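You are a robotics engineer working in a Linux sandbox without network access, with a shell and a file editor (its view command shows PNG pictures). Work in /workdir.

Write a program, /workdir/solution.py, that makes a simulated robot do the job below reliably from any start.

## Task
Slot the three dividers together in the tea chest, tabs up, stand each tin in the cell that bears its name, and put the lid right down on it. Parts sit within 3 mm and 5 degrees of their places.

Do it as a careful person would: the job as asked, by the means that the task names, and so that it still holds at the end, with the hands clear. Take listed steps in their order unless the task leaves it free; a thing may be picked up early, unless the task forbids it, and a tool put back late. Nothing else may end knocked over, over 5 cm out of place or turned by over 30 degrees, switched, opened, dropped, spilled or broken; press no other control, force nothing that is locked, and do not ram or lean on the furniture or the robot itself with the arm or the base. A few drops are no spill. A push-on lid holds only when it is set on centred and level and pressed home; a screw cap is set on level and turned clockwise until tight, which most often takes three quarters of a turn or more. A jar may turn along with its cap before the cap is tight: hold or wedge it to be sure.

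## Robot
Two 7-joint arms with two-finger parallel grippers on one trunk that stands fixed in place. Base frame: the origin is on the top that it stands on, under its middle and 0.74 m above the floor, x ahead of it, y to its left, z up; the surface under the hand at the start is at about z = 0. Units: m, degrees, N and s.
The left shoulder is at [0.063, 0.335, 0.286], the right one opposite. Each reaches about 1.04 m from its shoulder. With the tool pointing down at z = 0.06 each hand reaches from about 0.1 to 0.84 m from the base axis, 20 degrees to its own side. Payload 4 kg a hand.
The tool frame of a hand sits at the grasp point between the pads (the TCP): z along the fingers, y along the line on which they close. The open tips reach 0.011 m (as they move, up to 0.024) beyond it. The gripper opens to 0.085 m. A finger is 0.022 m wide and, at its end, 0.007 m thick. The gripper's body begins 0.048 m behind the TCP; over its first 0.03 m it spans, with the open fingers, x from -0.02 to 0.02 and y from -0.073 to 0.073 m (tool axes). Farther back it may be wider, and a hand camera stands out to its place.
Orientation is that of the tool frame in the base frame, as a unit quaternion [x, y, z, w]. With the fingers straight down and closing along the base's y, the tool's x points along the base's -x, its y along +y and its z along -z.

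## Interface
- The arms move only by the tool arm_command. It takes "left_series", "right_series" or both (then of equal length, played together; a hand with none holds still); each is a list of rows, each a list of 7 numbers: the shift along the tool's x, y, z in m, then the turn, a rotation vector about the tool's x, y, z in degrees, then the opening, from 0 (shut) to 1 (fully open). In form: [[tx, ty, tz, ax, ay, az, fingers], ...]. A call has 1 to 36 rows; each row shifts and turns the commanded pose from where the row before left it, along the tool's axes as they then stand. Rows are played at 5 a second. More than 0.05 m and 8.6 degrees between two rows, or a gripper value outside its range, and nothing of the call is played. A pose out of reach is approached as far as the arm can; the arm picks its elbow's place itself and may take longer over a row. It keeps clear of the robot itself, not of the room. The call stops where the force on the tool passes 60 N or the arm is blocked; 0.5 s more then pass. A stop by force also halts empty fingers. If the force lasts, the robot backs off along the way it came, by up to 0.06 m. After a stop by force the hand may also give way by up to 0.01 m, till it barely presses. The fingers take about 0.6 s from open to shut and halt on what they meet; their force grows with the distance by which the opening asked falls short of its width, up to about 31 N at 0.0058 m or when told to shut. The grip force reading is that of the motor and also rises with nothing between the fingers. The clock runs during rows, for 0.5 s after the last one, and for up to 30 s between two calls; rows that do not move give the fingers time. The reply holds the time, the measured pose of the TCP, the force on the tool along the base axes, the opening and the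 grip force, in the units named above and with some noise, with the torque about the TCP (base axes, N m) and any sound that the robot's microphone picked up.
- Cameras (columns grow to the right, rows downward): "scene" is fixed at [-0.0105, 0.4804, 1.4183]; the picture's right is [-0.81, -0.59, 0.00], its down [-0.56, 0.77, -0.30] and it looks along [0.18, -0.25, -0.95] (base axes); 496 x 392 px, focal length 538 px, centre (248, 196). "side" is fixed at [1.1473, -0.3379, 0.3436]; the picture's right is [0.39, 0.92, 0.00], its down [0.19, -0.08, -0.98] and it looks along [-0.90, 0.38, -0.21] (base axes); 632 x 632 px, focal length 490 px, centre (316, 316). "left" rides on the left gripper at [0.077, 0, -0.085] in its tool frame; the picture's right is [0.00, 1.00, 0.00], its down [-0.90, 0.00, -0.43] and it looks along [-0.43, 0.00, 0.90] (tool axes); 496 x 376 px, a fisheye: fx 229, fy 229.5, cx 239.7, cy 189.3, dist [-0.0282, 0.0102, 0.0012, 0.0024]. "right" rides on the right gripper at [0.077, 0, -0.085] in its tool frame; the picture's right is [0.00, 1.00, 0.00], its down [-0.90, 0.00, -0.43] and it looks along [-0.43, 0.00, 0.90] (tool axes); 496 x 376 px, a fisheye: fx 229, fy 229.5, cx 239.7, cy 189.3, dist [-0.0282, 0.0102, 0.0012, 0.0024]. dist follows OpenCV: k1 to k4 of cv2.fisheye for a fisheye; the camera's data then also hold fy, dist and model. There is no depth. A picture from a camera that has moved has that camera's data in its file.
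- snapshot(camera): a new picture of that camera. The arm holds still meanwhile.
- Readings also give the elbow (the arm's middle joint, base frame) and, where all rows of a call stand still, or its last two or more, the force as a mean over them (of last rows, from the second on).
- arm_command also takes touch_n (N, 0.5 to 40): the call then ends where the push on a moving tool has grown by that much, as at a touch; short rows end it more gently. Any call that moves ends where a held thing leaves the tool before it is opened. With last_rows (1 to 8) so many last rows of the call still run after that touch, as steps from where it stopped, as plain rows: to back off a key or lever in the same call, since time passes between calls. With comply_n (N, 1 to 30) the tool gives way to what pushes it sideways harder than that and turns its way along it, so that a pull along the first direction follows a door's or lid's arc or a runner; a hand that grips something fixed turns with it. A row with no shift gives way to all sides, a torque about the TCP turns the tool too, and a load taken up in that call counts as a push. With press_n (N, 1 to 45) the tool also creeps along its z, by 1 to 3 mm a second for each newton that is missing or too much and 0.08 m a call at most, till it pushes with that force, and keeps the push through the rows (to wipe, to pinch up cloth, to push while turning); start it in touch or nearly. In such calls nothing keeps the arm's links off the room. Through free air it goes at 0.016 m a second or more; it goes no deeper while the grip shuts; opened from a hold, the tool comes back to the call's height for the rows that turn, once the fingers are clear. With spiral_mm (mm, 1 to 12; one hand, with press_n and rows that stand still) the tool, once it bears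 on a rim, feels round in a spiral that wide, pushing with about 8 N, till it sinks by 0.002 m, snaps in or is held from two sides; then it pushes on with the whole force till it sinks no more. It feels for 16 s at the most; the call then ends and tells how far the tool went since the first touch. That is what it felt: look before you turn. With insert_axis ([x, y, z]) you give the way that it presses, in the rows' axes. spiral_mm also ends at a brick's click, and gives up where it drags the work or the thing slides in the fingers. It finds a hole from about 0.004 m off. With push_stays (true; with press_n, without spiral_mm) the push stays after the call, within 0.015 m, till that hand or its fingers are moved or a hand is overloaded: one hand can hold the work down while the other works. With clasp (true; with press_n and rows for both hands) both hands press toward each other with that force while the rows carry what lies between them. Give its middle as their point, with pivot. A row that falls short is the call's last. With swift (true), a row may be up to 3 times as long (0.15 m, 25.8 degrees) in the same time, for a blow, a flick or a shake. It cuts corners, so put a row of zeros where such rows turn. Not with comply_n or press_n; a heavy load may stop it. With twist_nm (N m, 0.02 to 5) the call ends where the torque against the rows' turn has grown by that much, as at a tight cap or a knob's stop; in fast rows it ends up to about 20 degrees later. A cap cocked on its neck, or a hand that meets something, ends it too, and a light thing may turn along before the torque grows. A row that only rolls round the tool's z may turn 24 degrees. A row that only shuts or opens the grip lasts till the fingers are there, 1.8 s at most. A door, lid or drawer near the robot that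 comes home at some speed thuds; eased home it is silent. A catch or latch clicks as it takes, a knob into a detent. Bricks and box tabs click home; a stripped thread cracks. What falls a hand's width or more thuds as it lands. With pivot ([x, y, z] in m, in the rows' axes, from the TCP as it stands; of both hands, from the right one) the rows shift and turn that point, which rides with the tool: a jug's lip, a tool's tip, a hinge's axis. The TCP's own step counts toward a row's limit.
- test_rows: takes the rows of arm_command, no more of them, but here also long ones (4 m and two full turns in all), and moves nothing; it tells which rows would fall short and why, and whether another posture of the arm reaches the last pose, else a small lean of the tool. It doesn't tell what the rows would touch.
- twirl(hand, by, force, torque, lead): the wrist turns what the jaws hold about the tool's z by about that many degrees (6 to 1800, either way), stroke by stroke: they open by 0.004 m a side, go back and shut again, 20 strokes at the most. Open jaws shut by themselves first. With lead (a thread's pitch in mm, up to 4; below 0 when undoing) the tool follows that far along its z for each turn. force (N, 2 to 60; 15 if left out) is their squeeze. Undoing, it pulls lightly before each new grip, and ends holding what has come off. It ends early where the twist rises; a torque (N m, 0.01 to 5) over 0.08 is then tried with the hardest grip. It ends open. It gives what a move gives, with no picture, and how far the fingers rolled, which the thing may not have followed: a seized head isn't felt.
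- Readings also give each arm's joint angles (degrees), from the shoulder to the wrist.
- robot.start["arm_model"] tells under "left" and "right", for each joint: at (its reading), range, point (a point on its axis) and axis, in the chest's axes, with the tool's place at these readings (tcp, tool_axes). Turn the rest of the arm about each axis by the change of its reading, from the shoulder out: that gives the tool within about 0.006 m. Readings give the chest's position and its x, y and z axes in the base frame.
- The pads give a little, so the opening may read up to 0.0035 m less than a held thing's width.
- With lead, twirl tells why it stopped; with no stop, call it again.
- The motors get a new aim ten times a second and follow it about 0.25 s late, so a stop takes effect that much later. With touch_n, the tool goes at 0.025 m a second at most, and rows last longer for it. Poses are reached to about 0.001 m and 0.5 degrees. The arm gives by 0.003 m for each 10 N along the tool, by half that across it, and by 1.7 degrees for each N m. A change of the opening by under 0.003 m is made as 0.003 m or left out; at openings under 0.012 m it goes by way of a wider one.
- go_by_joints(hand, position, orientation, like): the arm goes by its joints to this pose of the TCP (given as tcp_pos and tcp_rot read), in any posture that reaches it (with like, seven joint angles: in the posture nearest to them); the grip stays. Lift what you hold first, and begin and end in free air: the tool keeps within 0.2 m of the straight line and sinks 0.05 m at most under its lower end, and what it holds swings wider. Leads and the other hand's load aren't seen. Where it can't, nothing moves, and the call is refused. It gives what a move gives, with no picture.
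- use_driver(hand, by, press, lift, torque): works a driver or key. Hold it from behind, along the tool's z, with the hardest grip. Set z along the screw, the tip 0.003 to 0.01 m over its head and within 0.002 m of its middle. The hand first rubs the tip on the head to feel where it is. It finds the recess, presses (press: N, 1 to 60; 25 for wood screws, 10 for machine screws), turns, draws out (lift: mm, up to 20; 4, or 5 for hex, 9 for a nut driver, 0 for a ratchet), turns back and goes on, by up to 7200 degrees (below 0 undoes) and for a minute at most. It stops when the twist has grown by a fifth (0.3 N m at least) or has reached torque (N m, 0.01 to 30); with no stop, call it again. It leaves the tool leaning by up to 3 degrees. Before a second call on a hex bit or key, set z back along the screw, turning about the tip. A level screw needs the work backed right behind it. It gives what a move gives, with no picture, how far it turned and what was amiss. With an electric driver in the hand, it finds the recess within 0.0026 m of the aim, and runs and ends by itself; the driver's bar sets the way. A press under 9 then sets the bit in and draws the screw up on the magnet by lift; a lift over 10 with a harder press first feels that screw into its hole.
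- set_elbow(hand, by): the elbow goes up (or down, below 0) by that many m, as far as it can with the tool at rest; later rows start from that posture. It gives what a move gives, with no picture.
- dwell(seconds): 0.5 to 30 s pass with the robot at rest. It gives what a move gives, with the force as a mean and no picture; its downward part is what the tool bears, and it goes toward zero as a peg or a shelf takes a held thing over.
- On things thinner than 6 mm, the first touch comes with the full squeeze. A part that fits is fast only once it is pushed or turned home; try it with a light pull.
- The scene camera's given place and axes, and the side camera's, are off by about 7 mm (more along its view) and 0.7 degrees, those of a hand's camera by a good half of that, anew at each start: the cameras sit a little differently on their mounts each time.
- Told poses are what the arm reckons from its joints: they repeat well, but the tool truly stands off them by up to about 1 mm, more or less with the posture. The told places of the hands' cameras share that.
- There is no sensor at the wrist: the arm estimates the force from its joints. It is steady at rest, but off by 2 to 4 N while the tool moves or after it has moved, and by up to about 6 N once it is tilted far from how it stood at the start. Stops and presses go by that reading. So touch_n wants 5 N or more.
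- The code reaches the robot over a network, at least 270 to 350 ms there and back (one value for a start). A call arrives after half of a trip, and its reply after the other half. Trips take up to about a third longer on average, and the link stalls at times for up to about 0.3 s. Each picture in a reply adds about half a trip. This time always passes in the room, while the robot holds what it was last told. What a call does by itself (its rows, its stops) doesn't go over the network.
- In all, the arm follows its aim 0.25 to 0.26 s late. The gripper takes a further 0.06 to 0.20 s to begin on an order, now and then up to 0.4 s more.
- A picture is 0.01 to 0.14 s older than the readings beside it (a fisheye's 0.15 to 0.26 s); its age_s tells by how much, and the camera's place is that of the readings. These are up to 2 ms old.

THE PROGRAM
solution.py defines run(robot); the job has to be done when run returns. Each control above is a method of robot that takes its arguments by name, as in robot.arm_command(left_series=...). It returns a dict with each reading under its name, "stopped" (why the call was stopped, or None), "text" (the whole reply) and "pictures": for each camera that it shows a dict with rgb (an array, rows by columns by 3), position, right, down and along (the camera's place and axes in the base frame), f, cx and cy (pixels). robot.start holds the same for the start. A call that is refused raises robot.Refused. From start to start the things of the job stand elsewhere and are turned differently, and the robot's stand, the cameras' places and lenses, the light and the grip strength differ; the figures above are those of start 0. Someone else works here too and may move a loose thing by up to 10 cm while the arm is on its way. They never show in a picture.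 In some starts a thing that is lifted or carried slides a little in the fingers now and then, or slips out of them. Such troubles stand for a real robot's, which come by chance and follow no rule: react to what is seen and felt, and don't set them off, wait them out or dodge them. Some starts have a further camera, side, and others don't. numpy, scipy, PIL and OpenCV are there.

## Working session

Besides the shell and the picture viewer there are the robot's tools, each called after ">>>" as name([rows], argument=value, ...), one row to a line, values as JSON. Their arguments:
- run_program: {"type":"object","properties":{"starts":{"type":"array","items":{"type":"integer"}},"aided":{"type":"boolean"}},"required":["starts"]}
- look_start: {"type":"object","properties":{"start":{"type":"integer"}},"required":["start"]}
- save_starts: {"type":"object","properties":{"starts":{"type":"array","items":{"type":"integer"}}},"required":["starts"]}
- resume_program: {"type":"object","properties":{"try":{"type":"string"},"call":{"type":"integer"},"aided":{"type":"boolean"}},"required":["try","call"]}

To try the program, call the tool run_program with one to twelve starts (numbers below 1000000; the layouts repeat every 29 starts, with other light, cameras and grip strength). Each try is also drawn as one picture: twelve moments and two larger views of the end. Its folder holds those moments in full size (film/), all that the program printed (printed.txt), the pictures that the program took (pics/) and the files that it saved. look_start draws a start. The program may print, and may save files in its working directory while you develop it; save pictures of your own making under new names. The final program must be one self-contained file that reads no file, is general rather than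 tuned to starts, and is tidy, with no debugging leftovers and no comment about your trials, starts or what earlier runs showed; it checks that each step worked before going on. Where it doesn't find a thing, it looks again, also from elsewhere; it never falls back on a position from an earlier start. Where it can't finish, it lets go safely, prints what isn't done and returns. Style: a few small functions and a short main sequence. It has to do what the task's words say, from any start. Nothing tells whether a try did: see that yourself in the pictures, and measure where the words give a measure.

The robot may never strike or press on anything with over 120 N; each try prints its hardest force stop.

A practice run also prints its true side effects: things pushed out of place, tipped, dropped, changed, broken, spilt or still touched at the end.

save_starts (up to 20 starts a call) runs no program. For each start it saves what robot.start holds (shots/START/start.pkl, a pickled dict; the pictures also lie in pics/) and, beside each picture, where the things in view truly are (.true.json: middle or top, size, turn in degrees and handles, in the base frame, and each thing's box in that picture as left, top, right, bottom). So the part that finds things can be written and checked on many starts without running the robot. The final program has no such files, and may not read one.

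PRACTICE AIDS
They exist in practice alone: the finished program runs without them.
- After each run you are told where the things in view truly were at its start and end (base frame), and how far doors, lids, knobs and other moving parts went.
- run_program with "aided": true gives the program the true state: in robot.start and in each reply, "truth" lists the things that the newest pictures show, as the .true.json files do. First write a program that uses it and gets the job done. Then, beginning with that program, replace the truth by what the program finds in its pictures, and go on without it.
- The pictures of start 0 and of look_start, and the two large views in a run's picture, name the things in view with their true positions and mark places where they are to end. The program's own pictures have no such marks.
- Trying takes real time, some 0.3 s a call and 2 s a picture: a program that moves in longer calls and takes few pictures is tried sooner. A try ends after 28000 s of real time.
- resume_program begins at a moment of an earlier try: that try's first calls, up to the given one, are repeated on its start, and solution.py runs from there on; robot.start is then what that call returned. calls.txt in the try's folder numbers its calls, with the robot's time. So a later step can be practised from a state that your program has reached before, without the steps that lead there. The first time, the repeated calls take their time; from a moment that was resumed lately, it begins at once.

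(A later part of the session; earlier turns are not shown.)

>>> run_program(starts=[112,113,114,115,116,117,118,119,120,121,122,123])

```text
start 112: the program ran to its end; ended at 859 s after 270 calls; force stops 0; side effects: none; picture: runs/024_start112/film.png
truly, at the start (base frame, m): tea chest middle [0.387, 0.076, 0.027], turned -6.0 degrees; mint tin middle [0.371, 0.346, 0.031], turned -125.0 degrees; assam tin middle [0.279, 0.262, 0.031], turned 35.0 degrees; earl grey tin middle [0.151, 0.183, 0.031], turned 39.0 degrees; lemon tin middle [0.439, 0.23, 0.031], turned -11.0 degrees; rooibos tin middle [0.19, 0.392, 0.031], turned 33.0 degrees; breakfast tin middle [0.489, 0.533, 0.031], turned -138.0 degrees; twin tab divider middle [0.357, -0.169, 0.035], turned -158.0 degrees; long divider middle [0.34, -0.127, 0.035], turned -158.0 degrees; middle tab divider middle [0.373, -0.21, 0.035], turned -158.0 degrees; tea chest lid middle [0.377, -0.372, 0.028], turned -160.0 degrees; divider stand middle [0.357, -0.169, 0.011], turned 112.0 degrees
truly, at the end (base frame, m): tea chest middle [0.386, 0.076, 0.027], turned -6.0 degrees; mint tin middle [0.303, 0.053, 0.041], turned 174.0 degrees; assam tin middle [0.362, 0.048, 0.041], turned 174.0 degrees; earl grey tin middle [0.442, 0.039, 0.041], turned -6.0 degrees; lemon tin middle [0.31, 0.115, 0.041], turned -6.0 degrees; rooibos tin middle [0.37, 0.108, 0.041], turned 173.0 degrees; breakfast tin middle [0.449, 0.101, 0.041], turned 174.0 degrees; twin tab divider middle [0.329, 0.082, 0.039], turned -96.0 degrees; long divider middle [0.386, 0.075, 0.039], turned -6.0 degrees; middle tab divider middle [0.401, 0.074, 0.039], turned 84.0 degrees; tea chest lid middle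 [0.387, 0.076, 0.074], turned -6.0 degrees; mug middle [0.06, -0.5, 0.048], turned -140.0 degrees; mug middle [0.06, 0.6, 0.048], turned -140.0 degrees; divider stand middle [0.357, -0.17, 0.011], turned 111.0 degrees
the twin tab divider slipped out of the fingers
the rooibos tin was missed by the fingers

start 113: the program ran to its end; ended at 668 s after 203 calls; force stops 0; side effects: none; picture: runs/024_start113/film.png
truly, at the start (base frame, m): tea chest middle [0.313, 0.142, 0.027], turned -85.0 degrees; mint tin middle [0.526, -0.167, 0.031], turned 104.0 degrees; assam tin middle [0.272, -0.184, 0.031], turned -105.0 degrees; earl grey tin middle [0.549, 0.107, 0.031], turned -63.0 degrees; lemon tin middle [0.184, -0.021, 0.031], turned -3.0 degrees; rooibos tin middle [0.484, 0.001, 0.031], turned -94.0 degrees; breakfast tin middle [0.149, -0.232, 0.031], turned -116.0 degrees; twin tab divider middle [0.406, 0.385, 0.035], turned 1.0 degrees; long divider middle [0.407, 0.34, 0.035], turned 1.0 degrees; middle tab divider middle [0.405, 0.43, 0.035], turned 1.0 degrees; tea chest lid middle [0.288, 0.599, 0.028], turned -119.0 degrees; divider stand middle [0.406, 0.385, 0.011], turned -89.0 degrees; mug middle [0.59, 0.7, 0.048], turned 40.0 degrees; mug middle [0.59, -0.4, 0.048], turned 40.0 degrees
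truly, at the end (base frame, m): tea chest middle [0.313, 0.142, 0.027], turned -85.0 degrees; mint tin middle [0.277, 0.22, 0.041], turned -86.0 degrees; assam tin middle [0.28, 0.161, 0.041], turned 95.0 degrees; earl grey tin middle [0.287, 0.081, 0.041], turned 95.0 degrees; lemon tin middle [0.336, 0.224, 0.041], turned -86.0 degrees; rooibos tin middle [0.342, 0.166, 0.041], turned 95.0 degrees; breakfast tin middle [0.349, 0.085, 0.041], turned 94.0 degrees; twin tab divider middle [0.309, 0.199, 0.039], turned 5.0 degrees; long divider middle [0.314, 0.142, 0.039], turned -85.0 degrees; middle tab divider middle [0.315, 0.126, 0.039], turned 5.0 degrees; tea chest lid middle [0.313, 0.142, 0.074], turned 95.0 degrees; divider stand middle [0.406, 0.385, 0.011], turned -89.0 degrees; mug middle [0.59, -0.4, 0.048], turned 40.0 degrees; mug middle [0.59, 0.7, 0.048], turned 40.0 degrees

start 114: the program ran to its end; ended at 853 s after 263 calls; force stops 0; side effects: none; picture: runs/024_start114/film.png
truly, at the start (base frame, m): tea chest middle [0.384, -0.03, 0.027], turned 4.0 degrees; mint tin middle [0.524, -0.408, 0.031], turned 4.0 degrees; assam tin middle [0.261, -0.294, 0.031], turned 88.0 degrees; earl grey tin middle [0.449, -0.17, 0.031], turned 8.0 degrees; lemon tin middle [0.3, -0.197, 0.031], turned 99.0 degrees; rooibos tin middle [0.418, -0.277, 0.031], turned 131.0 degrees; breakfast tin middle [0.173, -0.35, 0.031], turned 57.0 degrees; twin tab divider middle [0.445, 0.151, 0.035], turned 9.0 degrees; long divider middle [0.452, 0.107, 0.035], turned 9.0 degrees; middle tab divider middle [0.439, 0.196, 0.035], turned 9.0 degrees; tea chest lid middle [0.386, 0.407, 0.028], turned -177.0 degrees; divider stand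 middle [0.445, 0.151, 0.011], turned -81.0 degrees; mug middle [0.59, -0.6, 0.048], turned 40.0 degrees
truly, at the end (base frame, m): tea chest middle [0.384, -0.029, 0.027], turned 4.0 degrees; mint tin middle [0.305, -0.067, 0.041], turned 4.0 degrees; assam tin middle [0.364, -0.062, 0.041], turned 4.0 degrees; earl grey tin middle [0.444, -0.056, 0.041], turned -179.0 degrees; lemon tin middle [0.3, -0.005, 0.041], turned 4.0 degrees; rooibos tin middle [0.359, -0.002, 0.041], turned 5.0 degrees; breakfast tin middle [0.44, 0.006, 0.041], turned 4.0 degrees; twin tab divider middle [0.326, -0.034, 0.039], turned -86.0 degrees; long divider middle [0.383, -0.029, 0.039], turned 5.0 degrees; middle tab divider middle [0.399, -0.028, 0.039], turned -86.0 degrees; tea chest lid middle [0.384, -0.03, 0.074], turned -176.0 degrees; mug middle [0.59, 0.5, 0.048], turned 40.0 degrees; mug middle [0.59, -0.6, 0.048], turned 40.0 degrees; divider stand middle [0.445, 0.151, 0.011], turned -82.0 degrees
the left hand did not get through
the earl grey tin is not where it was

start 115: the program ran to its end; ended at 800 s after 243 calls; force stops 0; side effects: none; picture: runs/024_start115/film.png
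truly, at the start (base frame, m): tea chest middle [0.332, 0.059, 0.027], turned -89.0 degrees; mint tin middle [0.353, -0.33, 0.031], turned -58.0 degrees; assam tin middle [0.25, -0.25, 0.031], turned 32.0 degrees; earl grey tin middle [0.536, 0.011, 0.031], turned -65.0 degrees; lemon tin middle [0.17, -0.016, 0.031], turned 20.0 degrees; rooibos tin middle [0.488, -0.288, 0.031], turned -145.0 degrees; breakfast tin middle [0.25, -0.408, 0.031], turned -169.0 degrees; twin tab divider middle [0.275, 0.272, 0.035], turned 3.0 degrees; long divider middle [0.277, 0.227, 0.035], turned 3.0 degrees; middle tab divider middle [0.273, 0.317, 0.035], turned 3.0 degrees; tea chest lid middle [0.233, 0.499, 0.028], turned -70.0 degrees; divider stand middle [0.275, 0.272, 0.011], turned -87.0 degrees; mug middle [0.59, 0.6, 0.048], turned 40.0 degrees
truly, at the end (base frame, m): tea chest middle [0.331, 0.059, 0.027], turned -89.0 degrees; mint tin middle [0.298, 0.138, 0.041], turned 90.0 degrees; assam tin middle [0.3, 0.078, 0.041], turned -89.0 degrees; earl grey tin middle [0.302, -0.001, 0.041], turned 91.0 degrees; lemon tin middle [0.36, 0.139, 0.041], turned -89.0 degrees; rooibos tin middle [0.361, 0.081, 0.041], turned 92.0 degrees; breakfast tin middle [0.363, 0.001, 0.041], turned -89.0 degrees; twin tab divider middle [0.33, 0.117, 0.039], turned 1.0 degrees; long divider middle [0.331, 0.059, 0.039], turned -89.0 degrees; middle tab divider middle [0.331, 0.044, 0.039], turned 2.0 degrees; tea chest lid middle [0.331, 0.059, 0.074], turned 91.0 degrees; mug middle [0.59, -0.5, 0.048], turned 40.0 degrees; mug middle [0.59, 0.6, 0.048], turned 40.0 degrees; divider stand middle [0.275, 0.271, 0.011], turned -86.0 degrees
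the right hand did not get through

start 116: the program ran to its end; ended at 1049 s after 309 calls; force stops 0; side effects: none; picture: runs/024_start116/film.png
truly, at the start (base frame, m): tea chest middle [0.267, 0.061, 0.027], turned 86.0 degrees; mint tin middle [0.07, 0.437, 0.031], turned -166.0 degrees; assam tin middle [0.364, 0.367, 0.031], turned 121.0 degrees; earl grey tin middle [0.124, 0.124, 0.031], turned -140.0 degrees; lemon tin middle [0.447, 0.256, 0.031], turned -176.0 degrees; rooibos tin middle [0.186, 0.281, 0.031], turned -58.0 degrees; breakfast tin middle [0.409, 0.481, 0.031], turned -148.0 degrees; twin tab divider middle [0.246, -0.149, 0.035], turned 178.0 degrees; long divider middle [0.247, -0.104, 0.035], turned 178.0 degrees; middle tab divider middle [0.244, -0.194, 0.035], turned 178.0 degrees; tea chest lid middle [0.322, -0.343, 0.028], turned 166.0 degrees; divider stand middle [0.246, -0.149, 0.011], turned 88.0 degrees
truly, at the end (base frame, m): tea chest middle [0.267, 0.061, 0.027], turned 86.0 degrees; mint tin middle [0.291, -0.021, 0.041], turned -94.0 degrees; assam tin middle [0.295, 0.037, 0.041], turned -94.0 degrees; earl grey tin middle [0.302, 0.118, 0.041], turned -94.0 degrees; lemon tin middle [0.23, -0.016, 0.041], turned 86.0 degrees; rooibos tin middle [0.235, 0.043, 0.041], turned 85.0 degrees; breakfast tin middle [0.242, 0.122, 0.041], turned -94.0 degrees; twin tab divider middle [0.263, 0.004, 0.039], turned 175.0 degrees; long divider middle [0.267, 0.061, 0.039], turned 85.0 degrees; middle tab divider middle [0.268, 0.076, 0.039], turned 176.0 degrees; tea chest lid middle [0.267, 0.062, 0.074], turned 86.0 degrees; mug middle [0.01, -0.5, 0.048], turned -140.0 degrees
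the mint tin slipped out of the fingers
the mint tin slipped out of the fingers
the mint tin slipped out of the fingers
the mint tin slipped out of the fingers
the assam tin stands otherwise than it seemed

start 117: the program ran to its end; ended at 787 s after 253 calls; force stops 0; side effects: none; picture: runs/024_start117/film.png
truly, at the start (base frame, m): tea chest middle [0.327, 0.039, 0.027], turned -106.0 degrees; mint tin middle [0.372, -0.26, 0.031], turned -113.0 degrees; assam tin middle [0.176, -0.192, 0.031], turned -71.0 degrees; earl grey tin middle [0.394, -0.152, 0.031], turned -101.0 degrees; lemon tin middle [0.288, -0.185, 0.031], turned 82.0 degrees; rooibos tin middle [0.488, -0.235, 0.031], turned -166.0 degrees; breakfast tin middle [0.289, -0.454, 0.031], turned 103.0 degrees; twin tab divider middle [0.252, 0.273, 0.035], turned 9.0 degrees; long divider middle [0.259, 0.228, 0.035], turned 9.0 degrees; middle tab divider middle [0.245, 0.317, 0.035], turned 9.0 degrees; tea chest lid middle [0.345, 0.434, 0.028], turned -178.0 degrees; mug middle [0.59, -0.5, 0.048], turned 40.0 degrees; divider stand middle [0.252, 0.273, 0.011], turned -81.0 degrees
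truly, at the end (base frame, m): tea chest middle [0.327, 0.039, 0.027], turned -106.0 degrees; mint tin middle [0.321, 0.125, 0.041], turned 74.0 degrees; assam tin middle [0.305, 0.067, 0.041], turned -107.0 degrees; earl grey tin middle [0.282, -0.01, 0.041], turned 74.0 degrees; lemon tin middle [0.379, 0.108, 0.041], turned -106.0 degrees; rooibos tin middle [0.362, 0.051, 0.041], turned 74.0 degrees; breakfast tin middle [0.341, -0.025, 0.041], turned -106.0 degrees; twin tab divider middle [0.343, 0.094, 0.039], turned -16.0 degrees; long divider middle [0.327, 0.039, 0.039], turned -106.0 degrees; middle tab divider middle [0.323, 0.024, 0.039], turned -16.0 degrees; tea chest lid middle [0.328, 0.039, 0.074], turned -106.0 degrees; mug middle [0.59, -0.5, 0.048], turned 40.0 degrees; mug middle [0.59, 0.6, 0.048], turned 40.0 degrees; divider stand middle [0.252, 0.272, 0.011], turned -80.0 degrees

start 118: the program ran to its end; ended at 853 s after 274 calls; force stops 0; side effects: none; picture: runs/024_start118/film.png
truly, at the start (base frame, m): tea chest middle [0.263, -0.025, 0.027], turned -171.0 degrees; mint tin middle [0.169, 0.451, 0.031], turned 41.0 degrees; assam tin middle [0.424, 0.278, 0.031], turned -58.0 degrees; earl grey tin middle [0.027, 0.111, 0.031], turned 95.0 degrees; lemon tin middle [0.366, 0.192, 0.031], turned 115.0 degrees; rooibos tin middle [0.271, 0.217, 0.031], turned 13.0 degrees; breakfast tin middle [0.265, 0.329, 0.031], turned 91.0 degrees; twin tab divider middle [0.246, -0.214, 0.035], turned 174.0 degrees; long divider middle [0.25, -0.17, 0.035], turned 174.0 degrees; middle tab divider middle [0.242, -0.259, 0.035], turned 174.0 degrees; tea chest lid middle [0.328, -0.44, 0.028], turned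 -133.0 degrees; divider stand middle [0.246, -0.214, 0.011], turned 84.0 degrees
truly, at the end (base frame, m): tea chest middle [0.263, -0.025, 0.027], turned -171.0 degrees; mint tin middle [0.338, 0.018, 0.041], turned 9.0 degrees; assam tin middle [0.28, 0.009, 0.041], turned 9.0 degrees; earl grey tin middle [0.2, -0.005, 0.041], turned -171.0 degrees; lemon tin middle [0.346, -0.042, 0.041], turned 9.0 degrees; rooibos tin middle [0.29, -0.051, 0.041], turned -171.0 degrees; breakfast tin middle [0.209, -0.063, 0.041], turned 9.0 degrees; twin tab divider middle [0.32, -0.016, 0.039], turned -81.0 degrees; long divider middle [0.263, -0.025, 0.039], turned -171.0 degrees; middle tab divider middle [0.248, -0.027, 0.039], turned 99.0 degrees; tea chest lid middle [0.263, -0.024, 0.074], turned 9.0 degrees; divider stand middle [0.246, -0.214, 0.011], turned 85.0 degrees; mug middle [0.01, -0.55, 0.048], turned -140.0 degrees; mug middle [0.01, 0.55, 0.048], turned -140.0 degrees
the lemon tin was missed by the fingers

start 119: the program ran to its end; ended at 846 s after 270 calls; force stops 0; side effects: none; picture: runs/024_start119/film.png
truly, at the start (base frame, m): tea chest middle [0.288, -0.065, 0.027], turned -80.0 degrees; mint tin middle [0.468, -0.45, 0.031], turned 123.0 degrees; assam tin middle [0.282, -0.266, 0.031], turned 178.0 degrees; earl grey tin middle [0.46, -0.227, 0.031], turned -60.0 degrees; lemon tin middle [0.191, -0.249, 0.031], turned -34.0 degrees; rooibos tin middle [0.553, -0.292, 0.031], turned -66.0 degrees; breakfast tin middle [0.247, -0.415, 0.031], turned 45.0 degrees; twin tab divider middle [0.296, 0.148, 0.035], turned 1.0 degrees; long divider middle [0.297, 0.103, 0.035], turned 1.0 degrees;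 middle tab divider middle [0.296, 0.193, 0.035], turned 1.0 degrees; tea chest lid middle [0.295, 0.385, 0.028], turned 62.0 degrees; divider stand middle [0.296, 0.148, 0.011], turned -89.0 degrees; mug middle [0.59, -0.6, 0.048], turned 40.0 degrees
truly, at the end (base frame, m): tea chest middle [0.288, -0.065, 0.027], turned -80.0 degrees; mint tin middle [0.245, 0.009, 0.041], turned -80.0 degrees; assam tin middle [0.255, -0.049, 0.041], turned 101.0 degrees; earl grey tin middle [0.269, -0.128, 0.041], turned 100.0 degrees; lemon tin middle [0.305, 0.019, 0.041], turned -79.0 degrees; rooibos tin middle [0.314, -0.039, 0.041], turned 99.0 degrees; breakfast tin middle [0.328, -0.118, 0.041], turned -78.0 degrees; twin tab divider middle [0.278, -0.008, 0.039], turned 10.0 degrees; long divider middle [0.289, -0.064, 0.039], turned -80.0 degrees; middle tab divider middle [0.291, -0.08, 0.039], turned 10.0 degrees; tea chest lid middle [0.289, -0.065, 0.074], turned -80.0 degrees; mug middle [0.59, 0.5, 0.048], turned 40.0 degrees; mug middle [0.59, -0.6, 0.048], turned 40.0 degrees
the earl grey tin slipped out of the fingers

start 120: the program ran to its end; ended at 1584 s after 439 calls; force stops 0; side effects: none; picture: runs/024_start120/film.png
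truly, at the start (base frame, m): tea chest middle [0.314, -0.006, 0.027], turned -82.0 degrees; mint tin middle [0.281, 0.279, 0.031], turned 141.0 degrees; assam tin middle [0.384, 0.321, 0.031], turned 73.0 degrees; earl grey tin middle [0.225, 0.176, 0.031], turned 47.0 degrees; lemon tin middle [0.527, 0.13, 0.031], turned -110.0 degrees; rooibos tin middle [0.335, 0.185, 0.031], turned 122.0 degrees; breakfast tin middle [0.456, 0.451, 0.031], turned -5.0 degrees; twin tab divider middle [0.219, -0.228, 0.035], turned -169.0 degrees; long divider middle [0.21, -0.184, 0.035], turned -169.0 degrees; middle tab divider middle [0.227, -0.272, 0.035], turned -169.0 degrees; tea chest lid middle [0.296, -0.45, 0.028], turned 47.0 degrees; divider stand middle [0.219, -0.228, 0.011], turned 101.0 degrees
truly, at the end (base frame, m): tea chest middle [0.314, -0.006, 0.027], turned -82.0 degrees; mint tin middle [0.334, 0.077, 0.041], turned -83.0 degrees; assam tin middle [0.384, 0.321, 0.031], turned 73.0 degrees; earl grey tin middle [0.225, 0.176, 0.031], turned 47.0 degrees; lemon tin middle [0.527, 0.13, 0.031], turned -110.0 degrees; rooibos tin middle [0.341, 0.019, 0.041], turned 97.0 degrees; breakfast tin middle [0.351, -0.06, 0.041], turned 98.0 degrees; twin tab divider middle [0.306, 0.051, 0.039], turned 7.0 degrees; long divider middle [0.314, -0.006, 0.039], turned -82.0 degrees; middle tab divider middle [0.316, -0.021, 0.039], turned 7.0 degrees; tea chest lid middle [0.296, -0.45, 0.028], turned 47.0 degrees; mug middle [0.06, -0.55, 0.048], turned -140.0 degrees; mug middle [0.06, 0.55, 0.048], turned -140.0 degrees; divider stand middle [0.218, -0.227, 0.011], turned 100.0 degrees
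the breakfast tin slipped out of the fingers
the mint tin was not found
the mint tin was not found
the mint tin was not found
the mint tin was not found
not done: mint tin, assam tin, earl grey tin, lid

start 121: the program ran to its end; ended at 732 s after 238 calls; force stops 0; side effects: none; picture: runs/024_start121/film.png
truly, at the start (base frame, m): tea chest middle [0.308, -0.011, 0.027], turned 86.0 degrees; mint tin middle [0.348, 0.27, 0.031], turned 119.0 degrees; assam tin middle [0.475, 0.244, 0.031], turned -17.0 degrees; earl grey tin middle [0.157, 0.098, 0.031], turned -81.0 degrees; lemon tin middle [0.485, 0.039, 0.031], turned -44.0 degrees; rooibos tin middle [0.366, 0.184, 0.031], turned 89.0 degrees; breakfast tin middle [0.468, 0.456, 0.031], turned -100.0 degrees; twin tab divider middle [0.312, -0.227, 0.035], turned 171.0 degrees; long divider middle [0.319, -0.182, 0.035], turned 171.0 degrees; middle tab divider middle [0.305, -0.271, 0.035], turned 171.0 degrees; tea chest lid middle [0.38, -0.387, 0.028], turned 0.0 degrees; divider stand middle [0.312, -0.227, 0.011], turned 81.0 degrees
truly, at the end (base frame, m): tea chest middle [0.308, -0.011, 0.027], turned 86.0 degrees; mint tin middle [0.334, -0.093, 0.041], turned 85.0 degrees; assam tin middle [0.337, -0.035, 0.041], turned -94.0 degrees; earl grey tin middle [0.343, 0.046, 0.041], turned -94.0 degrees; lemon tin middle [0.271, -0.09, 0.041], turned -94.0 degrees; rooibos tin middle [0.276, -0.03, 0.041], turned 86.0 degrees; breakfast tin middle [0.281, 0.051, 0.041], turned -94.0 degrees; twin tab divider middle [0.304, -0.069, 0.039], turned 176.0 degrees; long divider middle [0.309, -0.011, 0.039], turned 86.0 degrees; middle tab divider middle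 [0.31, 0.004, 0.039], turned 176.0 degrees; tea chest lid middle [0.308, -0.01, 0.074], turned 86.0 degrees; divider stand middle [0.312, -0.227, 0.011], turned 80.0 degrees; mug middle [0.06, -0.55, 0.048], turned -140.0 degrees; mug middle [0.06, 0.55, 0.048], turned -140.0 degrees

start 122: the program ran to its end; ended at 785 s after 255 calls; force stops 0; side effects: none; picture: runs/024_start122/film.png
truly, at the start (base frame, m): tea chest middle [0.334, -0.017, 0.027], turned 89.0 degrees; mint tin middle [0.328, 0.415, 0.031], turned -179.0 degrees; assam tin middle [0.518, 0.2, 0.031], turned -123.0 degrees; earl grey tin middle [0.131, 0.207, 0.031], turned 33.0 degrees; lemon tin middle [0.32, 0.174, 0.031], turned 16.0 degrees; rooibos tin middle [0.296, 0.319, 0.031], turned 102.0 degrees; breakfast tin middle [0.454, 0.471, 0.031], turned -53.0 degrees; twin tab divider middle [0.228, -0.224, 0.035], turned 178.0 degrees; long divider middle [0.229, -0.179, 0.035], turned 178.0 degrees; middle tab divider middle [0.226, -0.269, 0.035], turned 178.0 degrees; tea chest lid middle [0.318, -0.455, 0.028], turned 131.0 degrees; divider stand middle [0.228, -0.224, 0.011], turned 88.0 degrees
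truly, at the end (base frame, m): tea chest middle [0.334, -0.017, 0.027], turned 89.0 degrees; mint tin middle [0.362, -0.099, 0.041], turned 89.0 degrees; assam tin middle [0.366, -0.039, 0.041], turned -91.0 degrees; earl grey tin middle [0.367, 0.04, 0.041], turned 89.0 degrees; lemon tin middle [0.302, -0.097, 0.041], turned -90.0 degrees; rooibos tin middle [0.303, -0.039, 0.041], turned 89.0 degrees; breakfast tin middle [0.304, 0.042, 0.041], turned -91.0 degrees; twin tab divider middle [0.333, -0.075, 0.039], turned 179.0 degrees; long divider middle [0.334, -0.017, 0.039], turned 89.0 degrees; middle tab divider middle [0.334, -0.002, 0.039], turned 179.0 degrees; tea chest lid middle [0.335, -0.017, 0.074], turned 89.0 degrees; mug middle [0.06, -0.55, 0.048], turned -140.0 degrees; mug middle [0.06, 0.55, 0.048], turned -140.0 degrees; divider stand middle [0.228, -0.224, 0.011], turned 89.0 degrees
the breakfast tin slipped out of the fingers

start 123: the program ran to its end; ended at 775 s after 251 calls; force stops 0; side effects: none; picture: runs/024_start123/film.png
truly, at the start (base frame, m): tea chest middle [0.276, 0.024, 0.027], turned -20.0 degrees; mint tin middle [0.157, 0.484, 0.031], turned 133.0 degrees; assam tin middle [0.413, 0.365, 0.031], turned 44.0 degrees; earl grey tin middle [0.169, 0.249, 0.031], turned -17.0 degrees; lemon tin middle [0.428, 0.239, 0.031], turned 72.0 degrees; rooibos tin middle [0.271, 0.353, 0.031], turned 96.0 degrees; breakfast tin middle [0.539, 0.346, 0.031], turned 171.0 degrees; twin tab divider middle [0.269, -0.169, 0.035], turned 172.0 degrees; long divider middle [0.275, -0.125, 0.035], turned 172.0 degrees; middle tab divider middle [0.262, -0.214, 0.035], turned 172.0 degrees; tea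 chest lid middle [0.347, -0.388, 0.028], turned 137.0 degrees; divider stand middle [0.269, -0.169, 0.011], turned 82.0 degrees
truly, at the end (base frame, m): tea chest middle [0.276, 0.024, 0.027], turned -20.0 degrees; mint tin middle [0.19, 0.023, 0.041], turned -19.0 degrees; assam tin middle [0.246, 0.002, 0.041], turned -20.0 degrees; earl grey tin middle [0.32, -0.024, 0.041], turned 160.0 degrees; lemon tin middle [0.211, 0.079, 0.041], turned -18.0 degrees; rooibos tin middle [0.265, 0.06, 0.041], turned -20.0 degrees; breakfast tin middle [0.341, 0.033, 0.041], turned -20.0 degrees; twin tab divider middle [0.222, 0.044, 0.039], turned 71.0 degrees; long divider middle [0.275, 0.024, 0.039], turned -20.0 degrees; middle tab divider middle [0.29, 0.019, 0.039], turned 70.0 degrees; tea chest lid middle [0.277, 0.025, 0.074], turned 160.0 degrees; divider stand middle [0.269, -0.169, 0.011], turned 82.0 degrees; mug middle [0.01, -0.5, 0.048], turned -140.0 degrees
```

```bash
cd /workdir; ls; ls runs | tail -20; cat runs/024_start120/printed.txt; wc -l src/*; cat src/b_things.py
```

```text
dev
pics
runs
shots
solution.py
src
start0
022_start104
022_start105
023_start106
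023_start107
023_start108
023_start109
023_start110
023_start111
024_start112
024_start113
024_start114
024_start115
024_start116
024_start117
024_start118
024_start119
024_start120
024_start121
024_start122
024_start123
the breakfast tin slipped out of the fingers
the mint tin was not found
the mint tin was not found
the mint tin was not found
the mint tin was not found
not done: mint tin, assam tin, earl grey tin, lid
  103 src/a_geometry.py
  247 src/b_things.py
  417 src/c_sight.py
  363 src/d_arms.py
  174 src/e_bench.py
  273 src/f_job.py
   83 src/z_debug.py
 1660 total
# ---------------------------------------------------------------- the things

# Linear RGB, as a share of the table's. No edge is measured against the first two.
PAINTS = {
    "vague": (0.1, 0.1, 0.1), "brass": (0.55, 0.36, 0.07), "table": (1, 1, 1),
    "walnut": (0.26, 0.15, 0.10), "oak": (0.44, 0.27, 0.14), "maple": (1.0, 0.8, 0.52),
    "mint": (0.16, 0.36, 0.16), "assam": (0.82, 0.16, 0.13), "earl grey": (0.14, 0.28, 0.62),
    "lemon": (0.92, 0.66, 0.15), "rooibos": (1.05, 0.42, 0.14), "breakfast": (0.09, 0.09, 0.10),
}
PAINT = {name: number for number, name in enumerate(PAINTS)}
COLOURS = np.array(list(PAINTS.values()))

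Grip = namedtuple("Grip", "tool width worth")  # the tool's pose on a part, what the fingers close on, and how well

TIP = 24                               # how far the fingers reach beyond the TCP at the most
FLOOR, LEDGE, RIM = 10, 46, 54         # heights in the chest: floor, outer wall and lining
GROOVES = (-57.5, 15.5)                # where the two cross dividers stand
CELLS = {"lemon": (-80, 30.5, 34), "rooibos": (-21, 30.5, 62), "breakfast": (59, 30.5, 76),
         "mint": (-80, -30.5, 34), "assam": (-21, -30.5, 62), "earl grey": (59, -30.5, 76)}


def mirrored(boxes):
    """Boxes (x0, x1, y0, y1, z0, z1, paint) and their mirror images in x and y."""
    return list(dict.fromkeys((*sorted((i * b[0], i * b[1])), *sorted((j * b[2], j * b[3])), *b[4:])
                              for b in boxes for i in (1, -1) for j in (1, -1)))


def ring(outer, inner, bottom, top, paint):
    return mirrored([(-outer[0], outer[0], inner[1], outer[1], bottom, top, paint),
                     (inner[0], outer[0], -outer[1], outer[1], bottom, top, paint)])


def between_slots(half_length, slots):
    ends = [-half_length, *(x + side for x in slots for side in (-3.5, 3.5)), half_length]
    return list(zip(ends[::2], ends[1::2]))


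def chest_boxes():
    lining = [(a, b, *y, FLOOR, RIM, "maple") for a, b in between_slots(104, GROOVES)
              for y in ((58.5, 62.5), (-62.5, -58.5))]
    labels = [(x - length / 2 - 2, x + length / 2 + 2, y - 27, y + 27, FLOOR, FLOOR + 0.3, name)
              for name, (x, y, length) in CELLS.items()]
    return ([(-111, 111, -69.5, 69.5, 0, FLOOR, "walnut")] + lining + labels
            + ring((111, 69.5), (104, 62.5), 0, LEDGE, "walnut")
            + mirrored([(100, 104, 3.5, 62.5, FLOOR, RIM, "maple")]))


def divider_boxes(half_length, slots_below, slots_above, tabs, half_tab):
    spans = [(*x, 0, 20, "maple") for x in between_slots(half_length, slots_below)]
    spans += [(*x, 20, 40, "maple") for x in between_slots(half_length, slots_above)]
    for x in tabs:
        flat = half_tab - 6
        spans += [(x - flat, x + flat, 40, 58, "maple"),
                  (x - half_tab, x - flat, 40, 58, "vague"), (x + flat, x + half_tab, 40, 58, "vague")]
    return [(a, b, -2.5, 2.5, *rest) for a, b, *rest in spans]


def stand_boxes():
    rails = [(-55, 55, y + 3.3, y + 9.8, 6, 22, "oak") for y in (-45, 0, 45)]
    return mirrored([(-55, 55, -65, 65, 0, 6, "oak")] + rails)


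def lid_boxes():
    return (ring((111, 69.5), (95, 53.3), 29, 35, "walnut") + ring((111, 69.5), (106, 64.5), 0, 29, "walnut")
            + [(-16, 16, -69.5, 69.5, 29, 35, "walnut"), (-13, 13, -13, 13, 35, 56, "brass")])


def tin_boxes(name):
    half = CELLS[name][2] / 2
    return [(-half, half, -25, 25, 0, 46, name), (-8, 8, -8, 8, 46, 62, "brass")]


def finger_reach(opening):
    return np.sqrt(57 ** 2 - (opening / 2 - 6) ** 2) - 33


def gripper_boxes(opening):
    inner, tip = opening / 2, finger_reach(opening)
    boxes = mirrored([(-11, 11, inner, inner + 8, tip - 38, tip), (-13, 13, inner, inner + 14, tip - 38, tip - 16),
                      (-15, 15, inner, inner + 32, tip - 60, tip - 34), (-20, 20, inner / 2 + 3, 73, -78, tip - 52),
                      (-20, 20, -73, 73, -78, -50), (-42, 42, -42, 42, -200, -85)])
    camera = 55, 105, -25, 25, -120, -68
    return [(*box, "vague") for box in (*boxes, camera)]


class Thing:
    """Boxes at a pose; a thing that rests in or on a holder moves with it."""

    def __init__(self, name, boxes, rounding=0.7, faintest_edge=0.07, symmetric=True):
        self.name, self.rounding, self.faintest_edge, self.known_edges = name, rounding, faintest_edge, {}
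        self.flips = (0, 180) if symmetric else (0,)
        corners = np.array([box[:6] for box in boxes], float)
        self.low, self.high = corners[:, 0::2], corners[:, 1::2]
        self.paint = np.array([PAINT[box[6]] for box in boxes])
        self.holder = self.local = None

    @property
    def pose(self):
        if self.holder is None:
            return self.local
        return None if self.holder.pose is None else self.holder.pose @ self.local

    def put(self, place, holder=None):
        self.holder = holder
        self.local = place if holder is None else inv(holder.pose) @ place

    def edges(self, spacing):
        """Points along the boxes' edges, each with the normals of the two faces that meet there."""
        if spacing not in self.known_edges:
            found, axes = [], np.eye(3)
            for (low, high), axis, i, j in product(zip(self.low, self.high), range(3), (1, -1), (1, -1)):
                middle, half = (low + high) / 2, (high - low) / 2
                count = int(2 * half[axis] / spacing + 0.5)
                first, second = i * axes[axis - 1], j * axes[axis - 2]
                for along in (np.arange(count) * 2 + 1) / max(count, 1) - 1:
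                    found.append((middle + half * (first + second + along * axes[axis]), first, second))
            self.known_edges[spacing] = np.array(found).transpose(1, 0, 2)
        return self.known_edges[spacing]

    def hit(self, origin, rays):
        """Range and paint of the surface that each ray meets first, and whether it faces up."""
        place = inv(self.pose)
        start, slopes = carry(place, origin), 1 / (rays @ place[:3, :3].T + 1e-12)
        reach, paint, top = np.full(len(rays), np.inf), np.full(len(rays), PAINT["table"]), np.ones(len(rays), bool)
        which = np.arange(len(rays))
        for low, high, hull in (self.low.min(0)[None], self.high.max(0)[None], True), (self.low, self.high, False):
            a, b = (low - start) * slopes[which, None], (high - start) * slopes[which, None]
            enter, leave = np.minimum(a, b), np.maximum(a, b).min(2)
            met = np.where((enter.max(2) <= leave) & ((leave if hull else enter.max(2)) > 0), enter.max(2), np.inf)
            rows = np.nonzero(np.isfinite(met.min(1)))[0]
            which, box = which[rows], met[rows].argmin(1)
        reach[which], paint[which], top[which] = met[rows, box], self.paint[box], enter[rows, box].argmax(1) == 2
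        return reach, paint, top

    def gaps(self, points, most):
        """How far each point is from the thing, as far as that is below `most`."""
        own, gaps = carry(inv(self.pose), points), np.full(len(points), float(most))
        close = ((own > self.low.min(0) - most) & (own < self.high.max(0) + most)).all(1)
        own = own[close, None]
        gaps[close] = norm(np.maximum(np.maximum(self.low - own, own - self.high), 0), axis=2).min(1, initial=most)
        return gaps


class Part(Thing):
    """A thing that goes into the chest or onto it.

    home: its pose there. entry: its poses on the way in, from home. grips: those with which it can
    go in. rough_grips: those for picking it up where it has fallen over.
    """

    def __init__(self, name, boxes, home, entry, grips, rough_grips=(), **looks):
        super().__init__(name, boxes, **looks)
        self.home, self.entry, self.grips, self.rough_grips = home, entry, grips, rough_grips
        self.kind, self.lost_at, self.missed_at, self.lettering = name.split()[-1], None, [], None

    @cached_property
    def inside(self):
        """Random points in the part, most of them near its surface, and their paints."""
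        dice = np.random.default_rng(0)
        sizes = np.prod(self.high - self.low, axis=1) ** 0.5 * (self.paint != PAINT["vague"])
        box = dice.choice(len(sizes), 200, p=sizes / sizes.sum())
        return self.low[box] + 1 + dice.beta(0.5, 0.5, (200, 3)) * (self.high - self.low - 2)[box], self.paint[box]

    def lose(self, how):
        """From now on the part may lie in any way, somewhere near its last place."""
        self.lost_at = self.pose
        self.put(None)
        return Lost(f"the {self.name} {how}")


def grips_from_above(spots, height, width, yaws, leans):
    """Grips with the fingers around a spot and their lowest corner at that height."""
    pads = {lean: height + dot(abs(upright(yaw=lean)[0, :2]), (7, 11)) for lean in leans}
    return [Grip(drawn_back(pointing_down(x, 0, pads[lean], yaw, lean), TIP - 7), width, 1)
            for x, yaw, lean in product(spots, yaws, leans)]


def grips_around(places, width, leans, depths, worth=1):
    """Grips that close along the y of a place; depths maps how far beyond it the fingertips go to its worth."""
    return [Grip(drawn_back(place @ pointing_down(0, 0, 0, yaw, lean), finger_reach(width) - depth),
                 width, worth * depths[depth])
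            for place, depth, yaw, lean in product(places, depths, (0, 180), leans)]


def make_divider(name, half_length, layout, home, spots, edge_spots, **looks):
    """A divider goes in with one end low, which slides to its wall before the other end follows."""
    pitch = (0, -np.degrees(2.5 / half_length), 0)
    entry = [pose((1.6, 0, 50), pitch), pose((1.6, 0, 36), pitch), pose((-1, 0, 36), pitch), pose((-0.5, 0, 31))]
    rough, rolls = [], np.add.outer((0, 180), (0, 20, -20, 40, -40)).ravel()
    for x in edge_spots:
        height = 58 if x in layout[2] else 40
        worth = 1 if max(abs(x - spot) for spot in spots) > 50 else 0.5    # more where the other hand has room
        face = pose((x, 0, height / 2), (90, 0, 0))
        rough += grips_around([face], height, rolls, {8: 1, 1.7: 0.8, -0.5: 0.05}, worth)
        rough += grips_around([upright(x, 0, z) for z in (12, height - 12)], 5, range(0, 360, 30), {3: 0.5})
    return Part(name + " divider", divider_boxes(half_length, *layout), home, entry,
                grips_from_above(spots, 30, 5, (0, 180), (0, 12, -12)), rough, **looks)


def knob_grips(height, width):
    return grips_from_above([0], height + 2, width, range(0, 360, 15), (0, 10, -10, 20, -20, 30, -30, 38, -38))


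def make_tin(name, x, y, length):
    rough = []
    for yaw, width in (0, 50), (90, length):
        for lean in range(75, 286, 15):
            worth = 1 if abs(lean - 180) > 40 else 0.15    # more where the other hand can get at the knob
            rough += grips_around([upright(z=20, yaw=yaw)], width, [lean], {6: 1, -8: 0.6}, worth)
        rough += grips_around([upright(z=59, yaw=yaw)], 16, (60, 75, 90, -90, -75, -60), {7: 0.3})
    return Part(name + " tin", tin_boxes(name), upright(x, y, FLOOR), [upright(z=66)], knob_grips(46, 16), rough,
                rounding=2.5, faintest_edge=0.2)


def make_parts():
    """The parts in the order in which they go in: slots that open upward have to be there first."""
    across = [upright(x, 0, FLOOR, 90) for x in GROOVES]
    return [make_divider("twin tab", 62, ([], [0], [-30, 30], 15), across[0], (-28, 28), (30, -30, 0, 58, -58)),
            make_divider("long", 103.5, (GROOVES[:1], GROOVES[1:], [-21], 20), upright(z=FLOOR), [-17],
                         (35, 60, -75, 90, -92, -21), symmetric=False),
            make_divider("middle tab", 62, ([0], [], [0], 20), across[1], (-21, 21), (36, -36, 52, -52, 0)),
            *(make_tin(name, *cell) for name, cell in CELLS.items()),
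            Part("lid", lid_boxes(), upright(z=LEDGE), [upright(z=18)], knob_grips(35, 26))]


def gripper(opening, tool):
    fingers = Thing("gripper", gripper_boxes(opening))
    fingers.put(tool)
    return fingers


def gaps_to(things, points, most):
    return np.min([thing.gaps(points, most) for thing in things], axis=0)


def heights(things, points):
    """The height of the table, or of what stands on it, at each of the points."""
    eye = np.r_[points[0, :2], 1e6]
    return (eye[2] - first_hit(things, eye, unit(points - eye))[0]).clip(0)


def first_hit(things, origin, rays):
    hits = np.array([thing.hit(origin, rays) for thing in things], float)
    reach, paint, top = hits[hits[:, 0].argmin(0), :, np.arange(len(rays))].T
    return reach, paint.astype(int), top > 0
```

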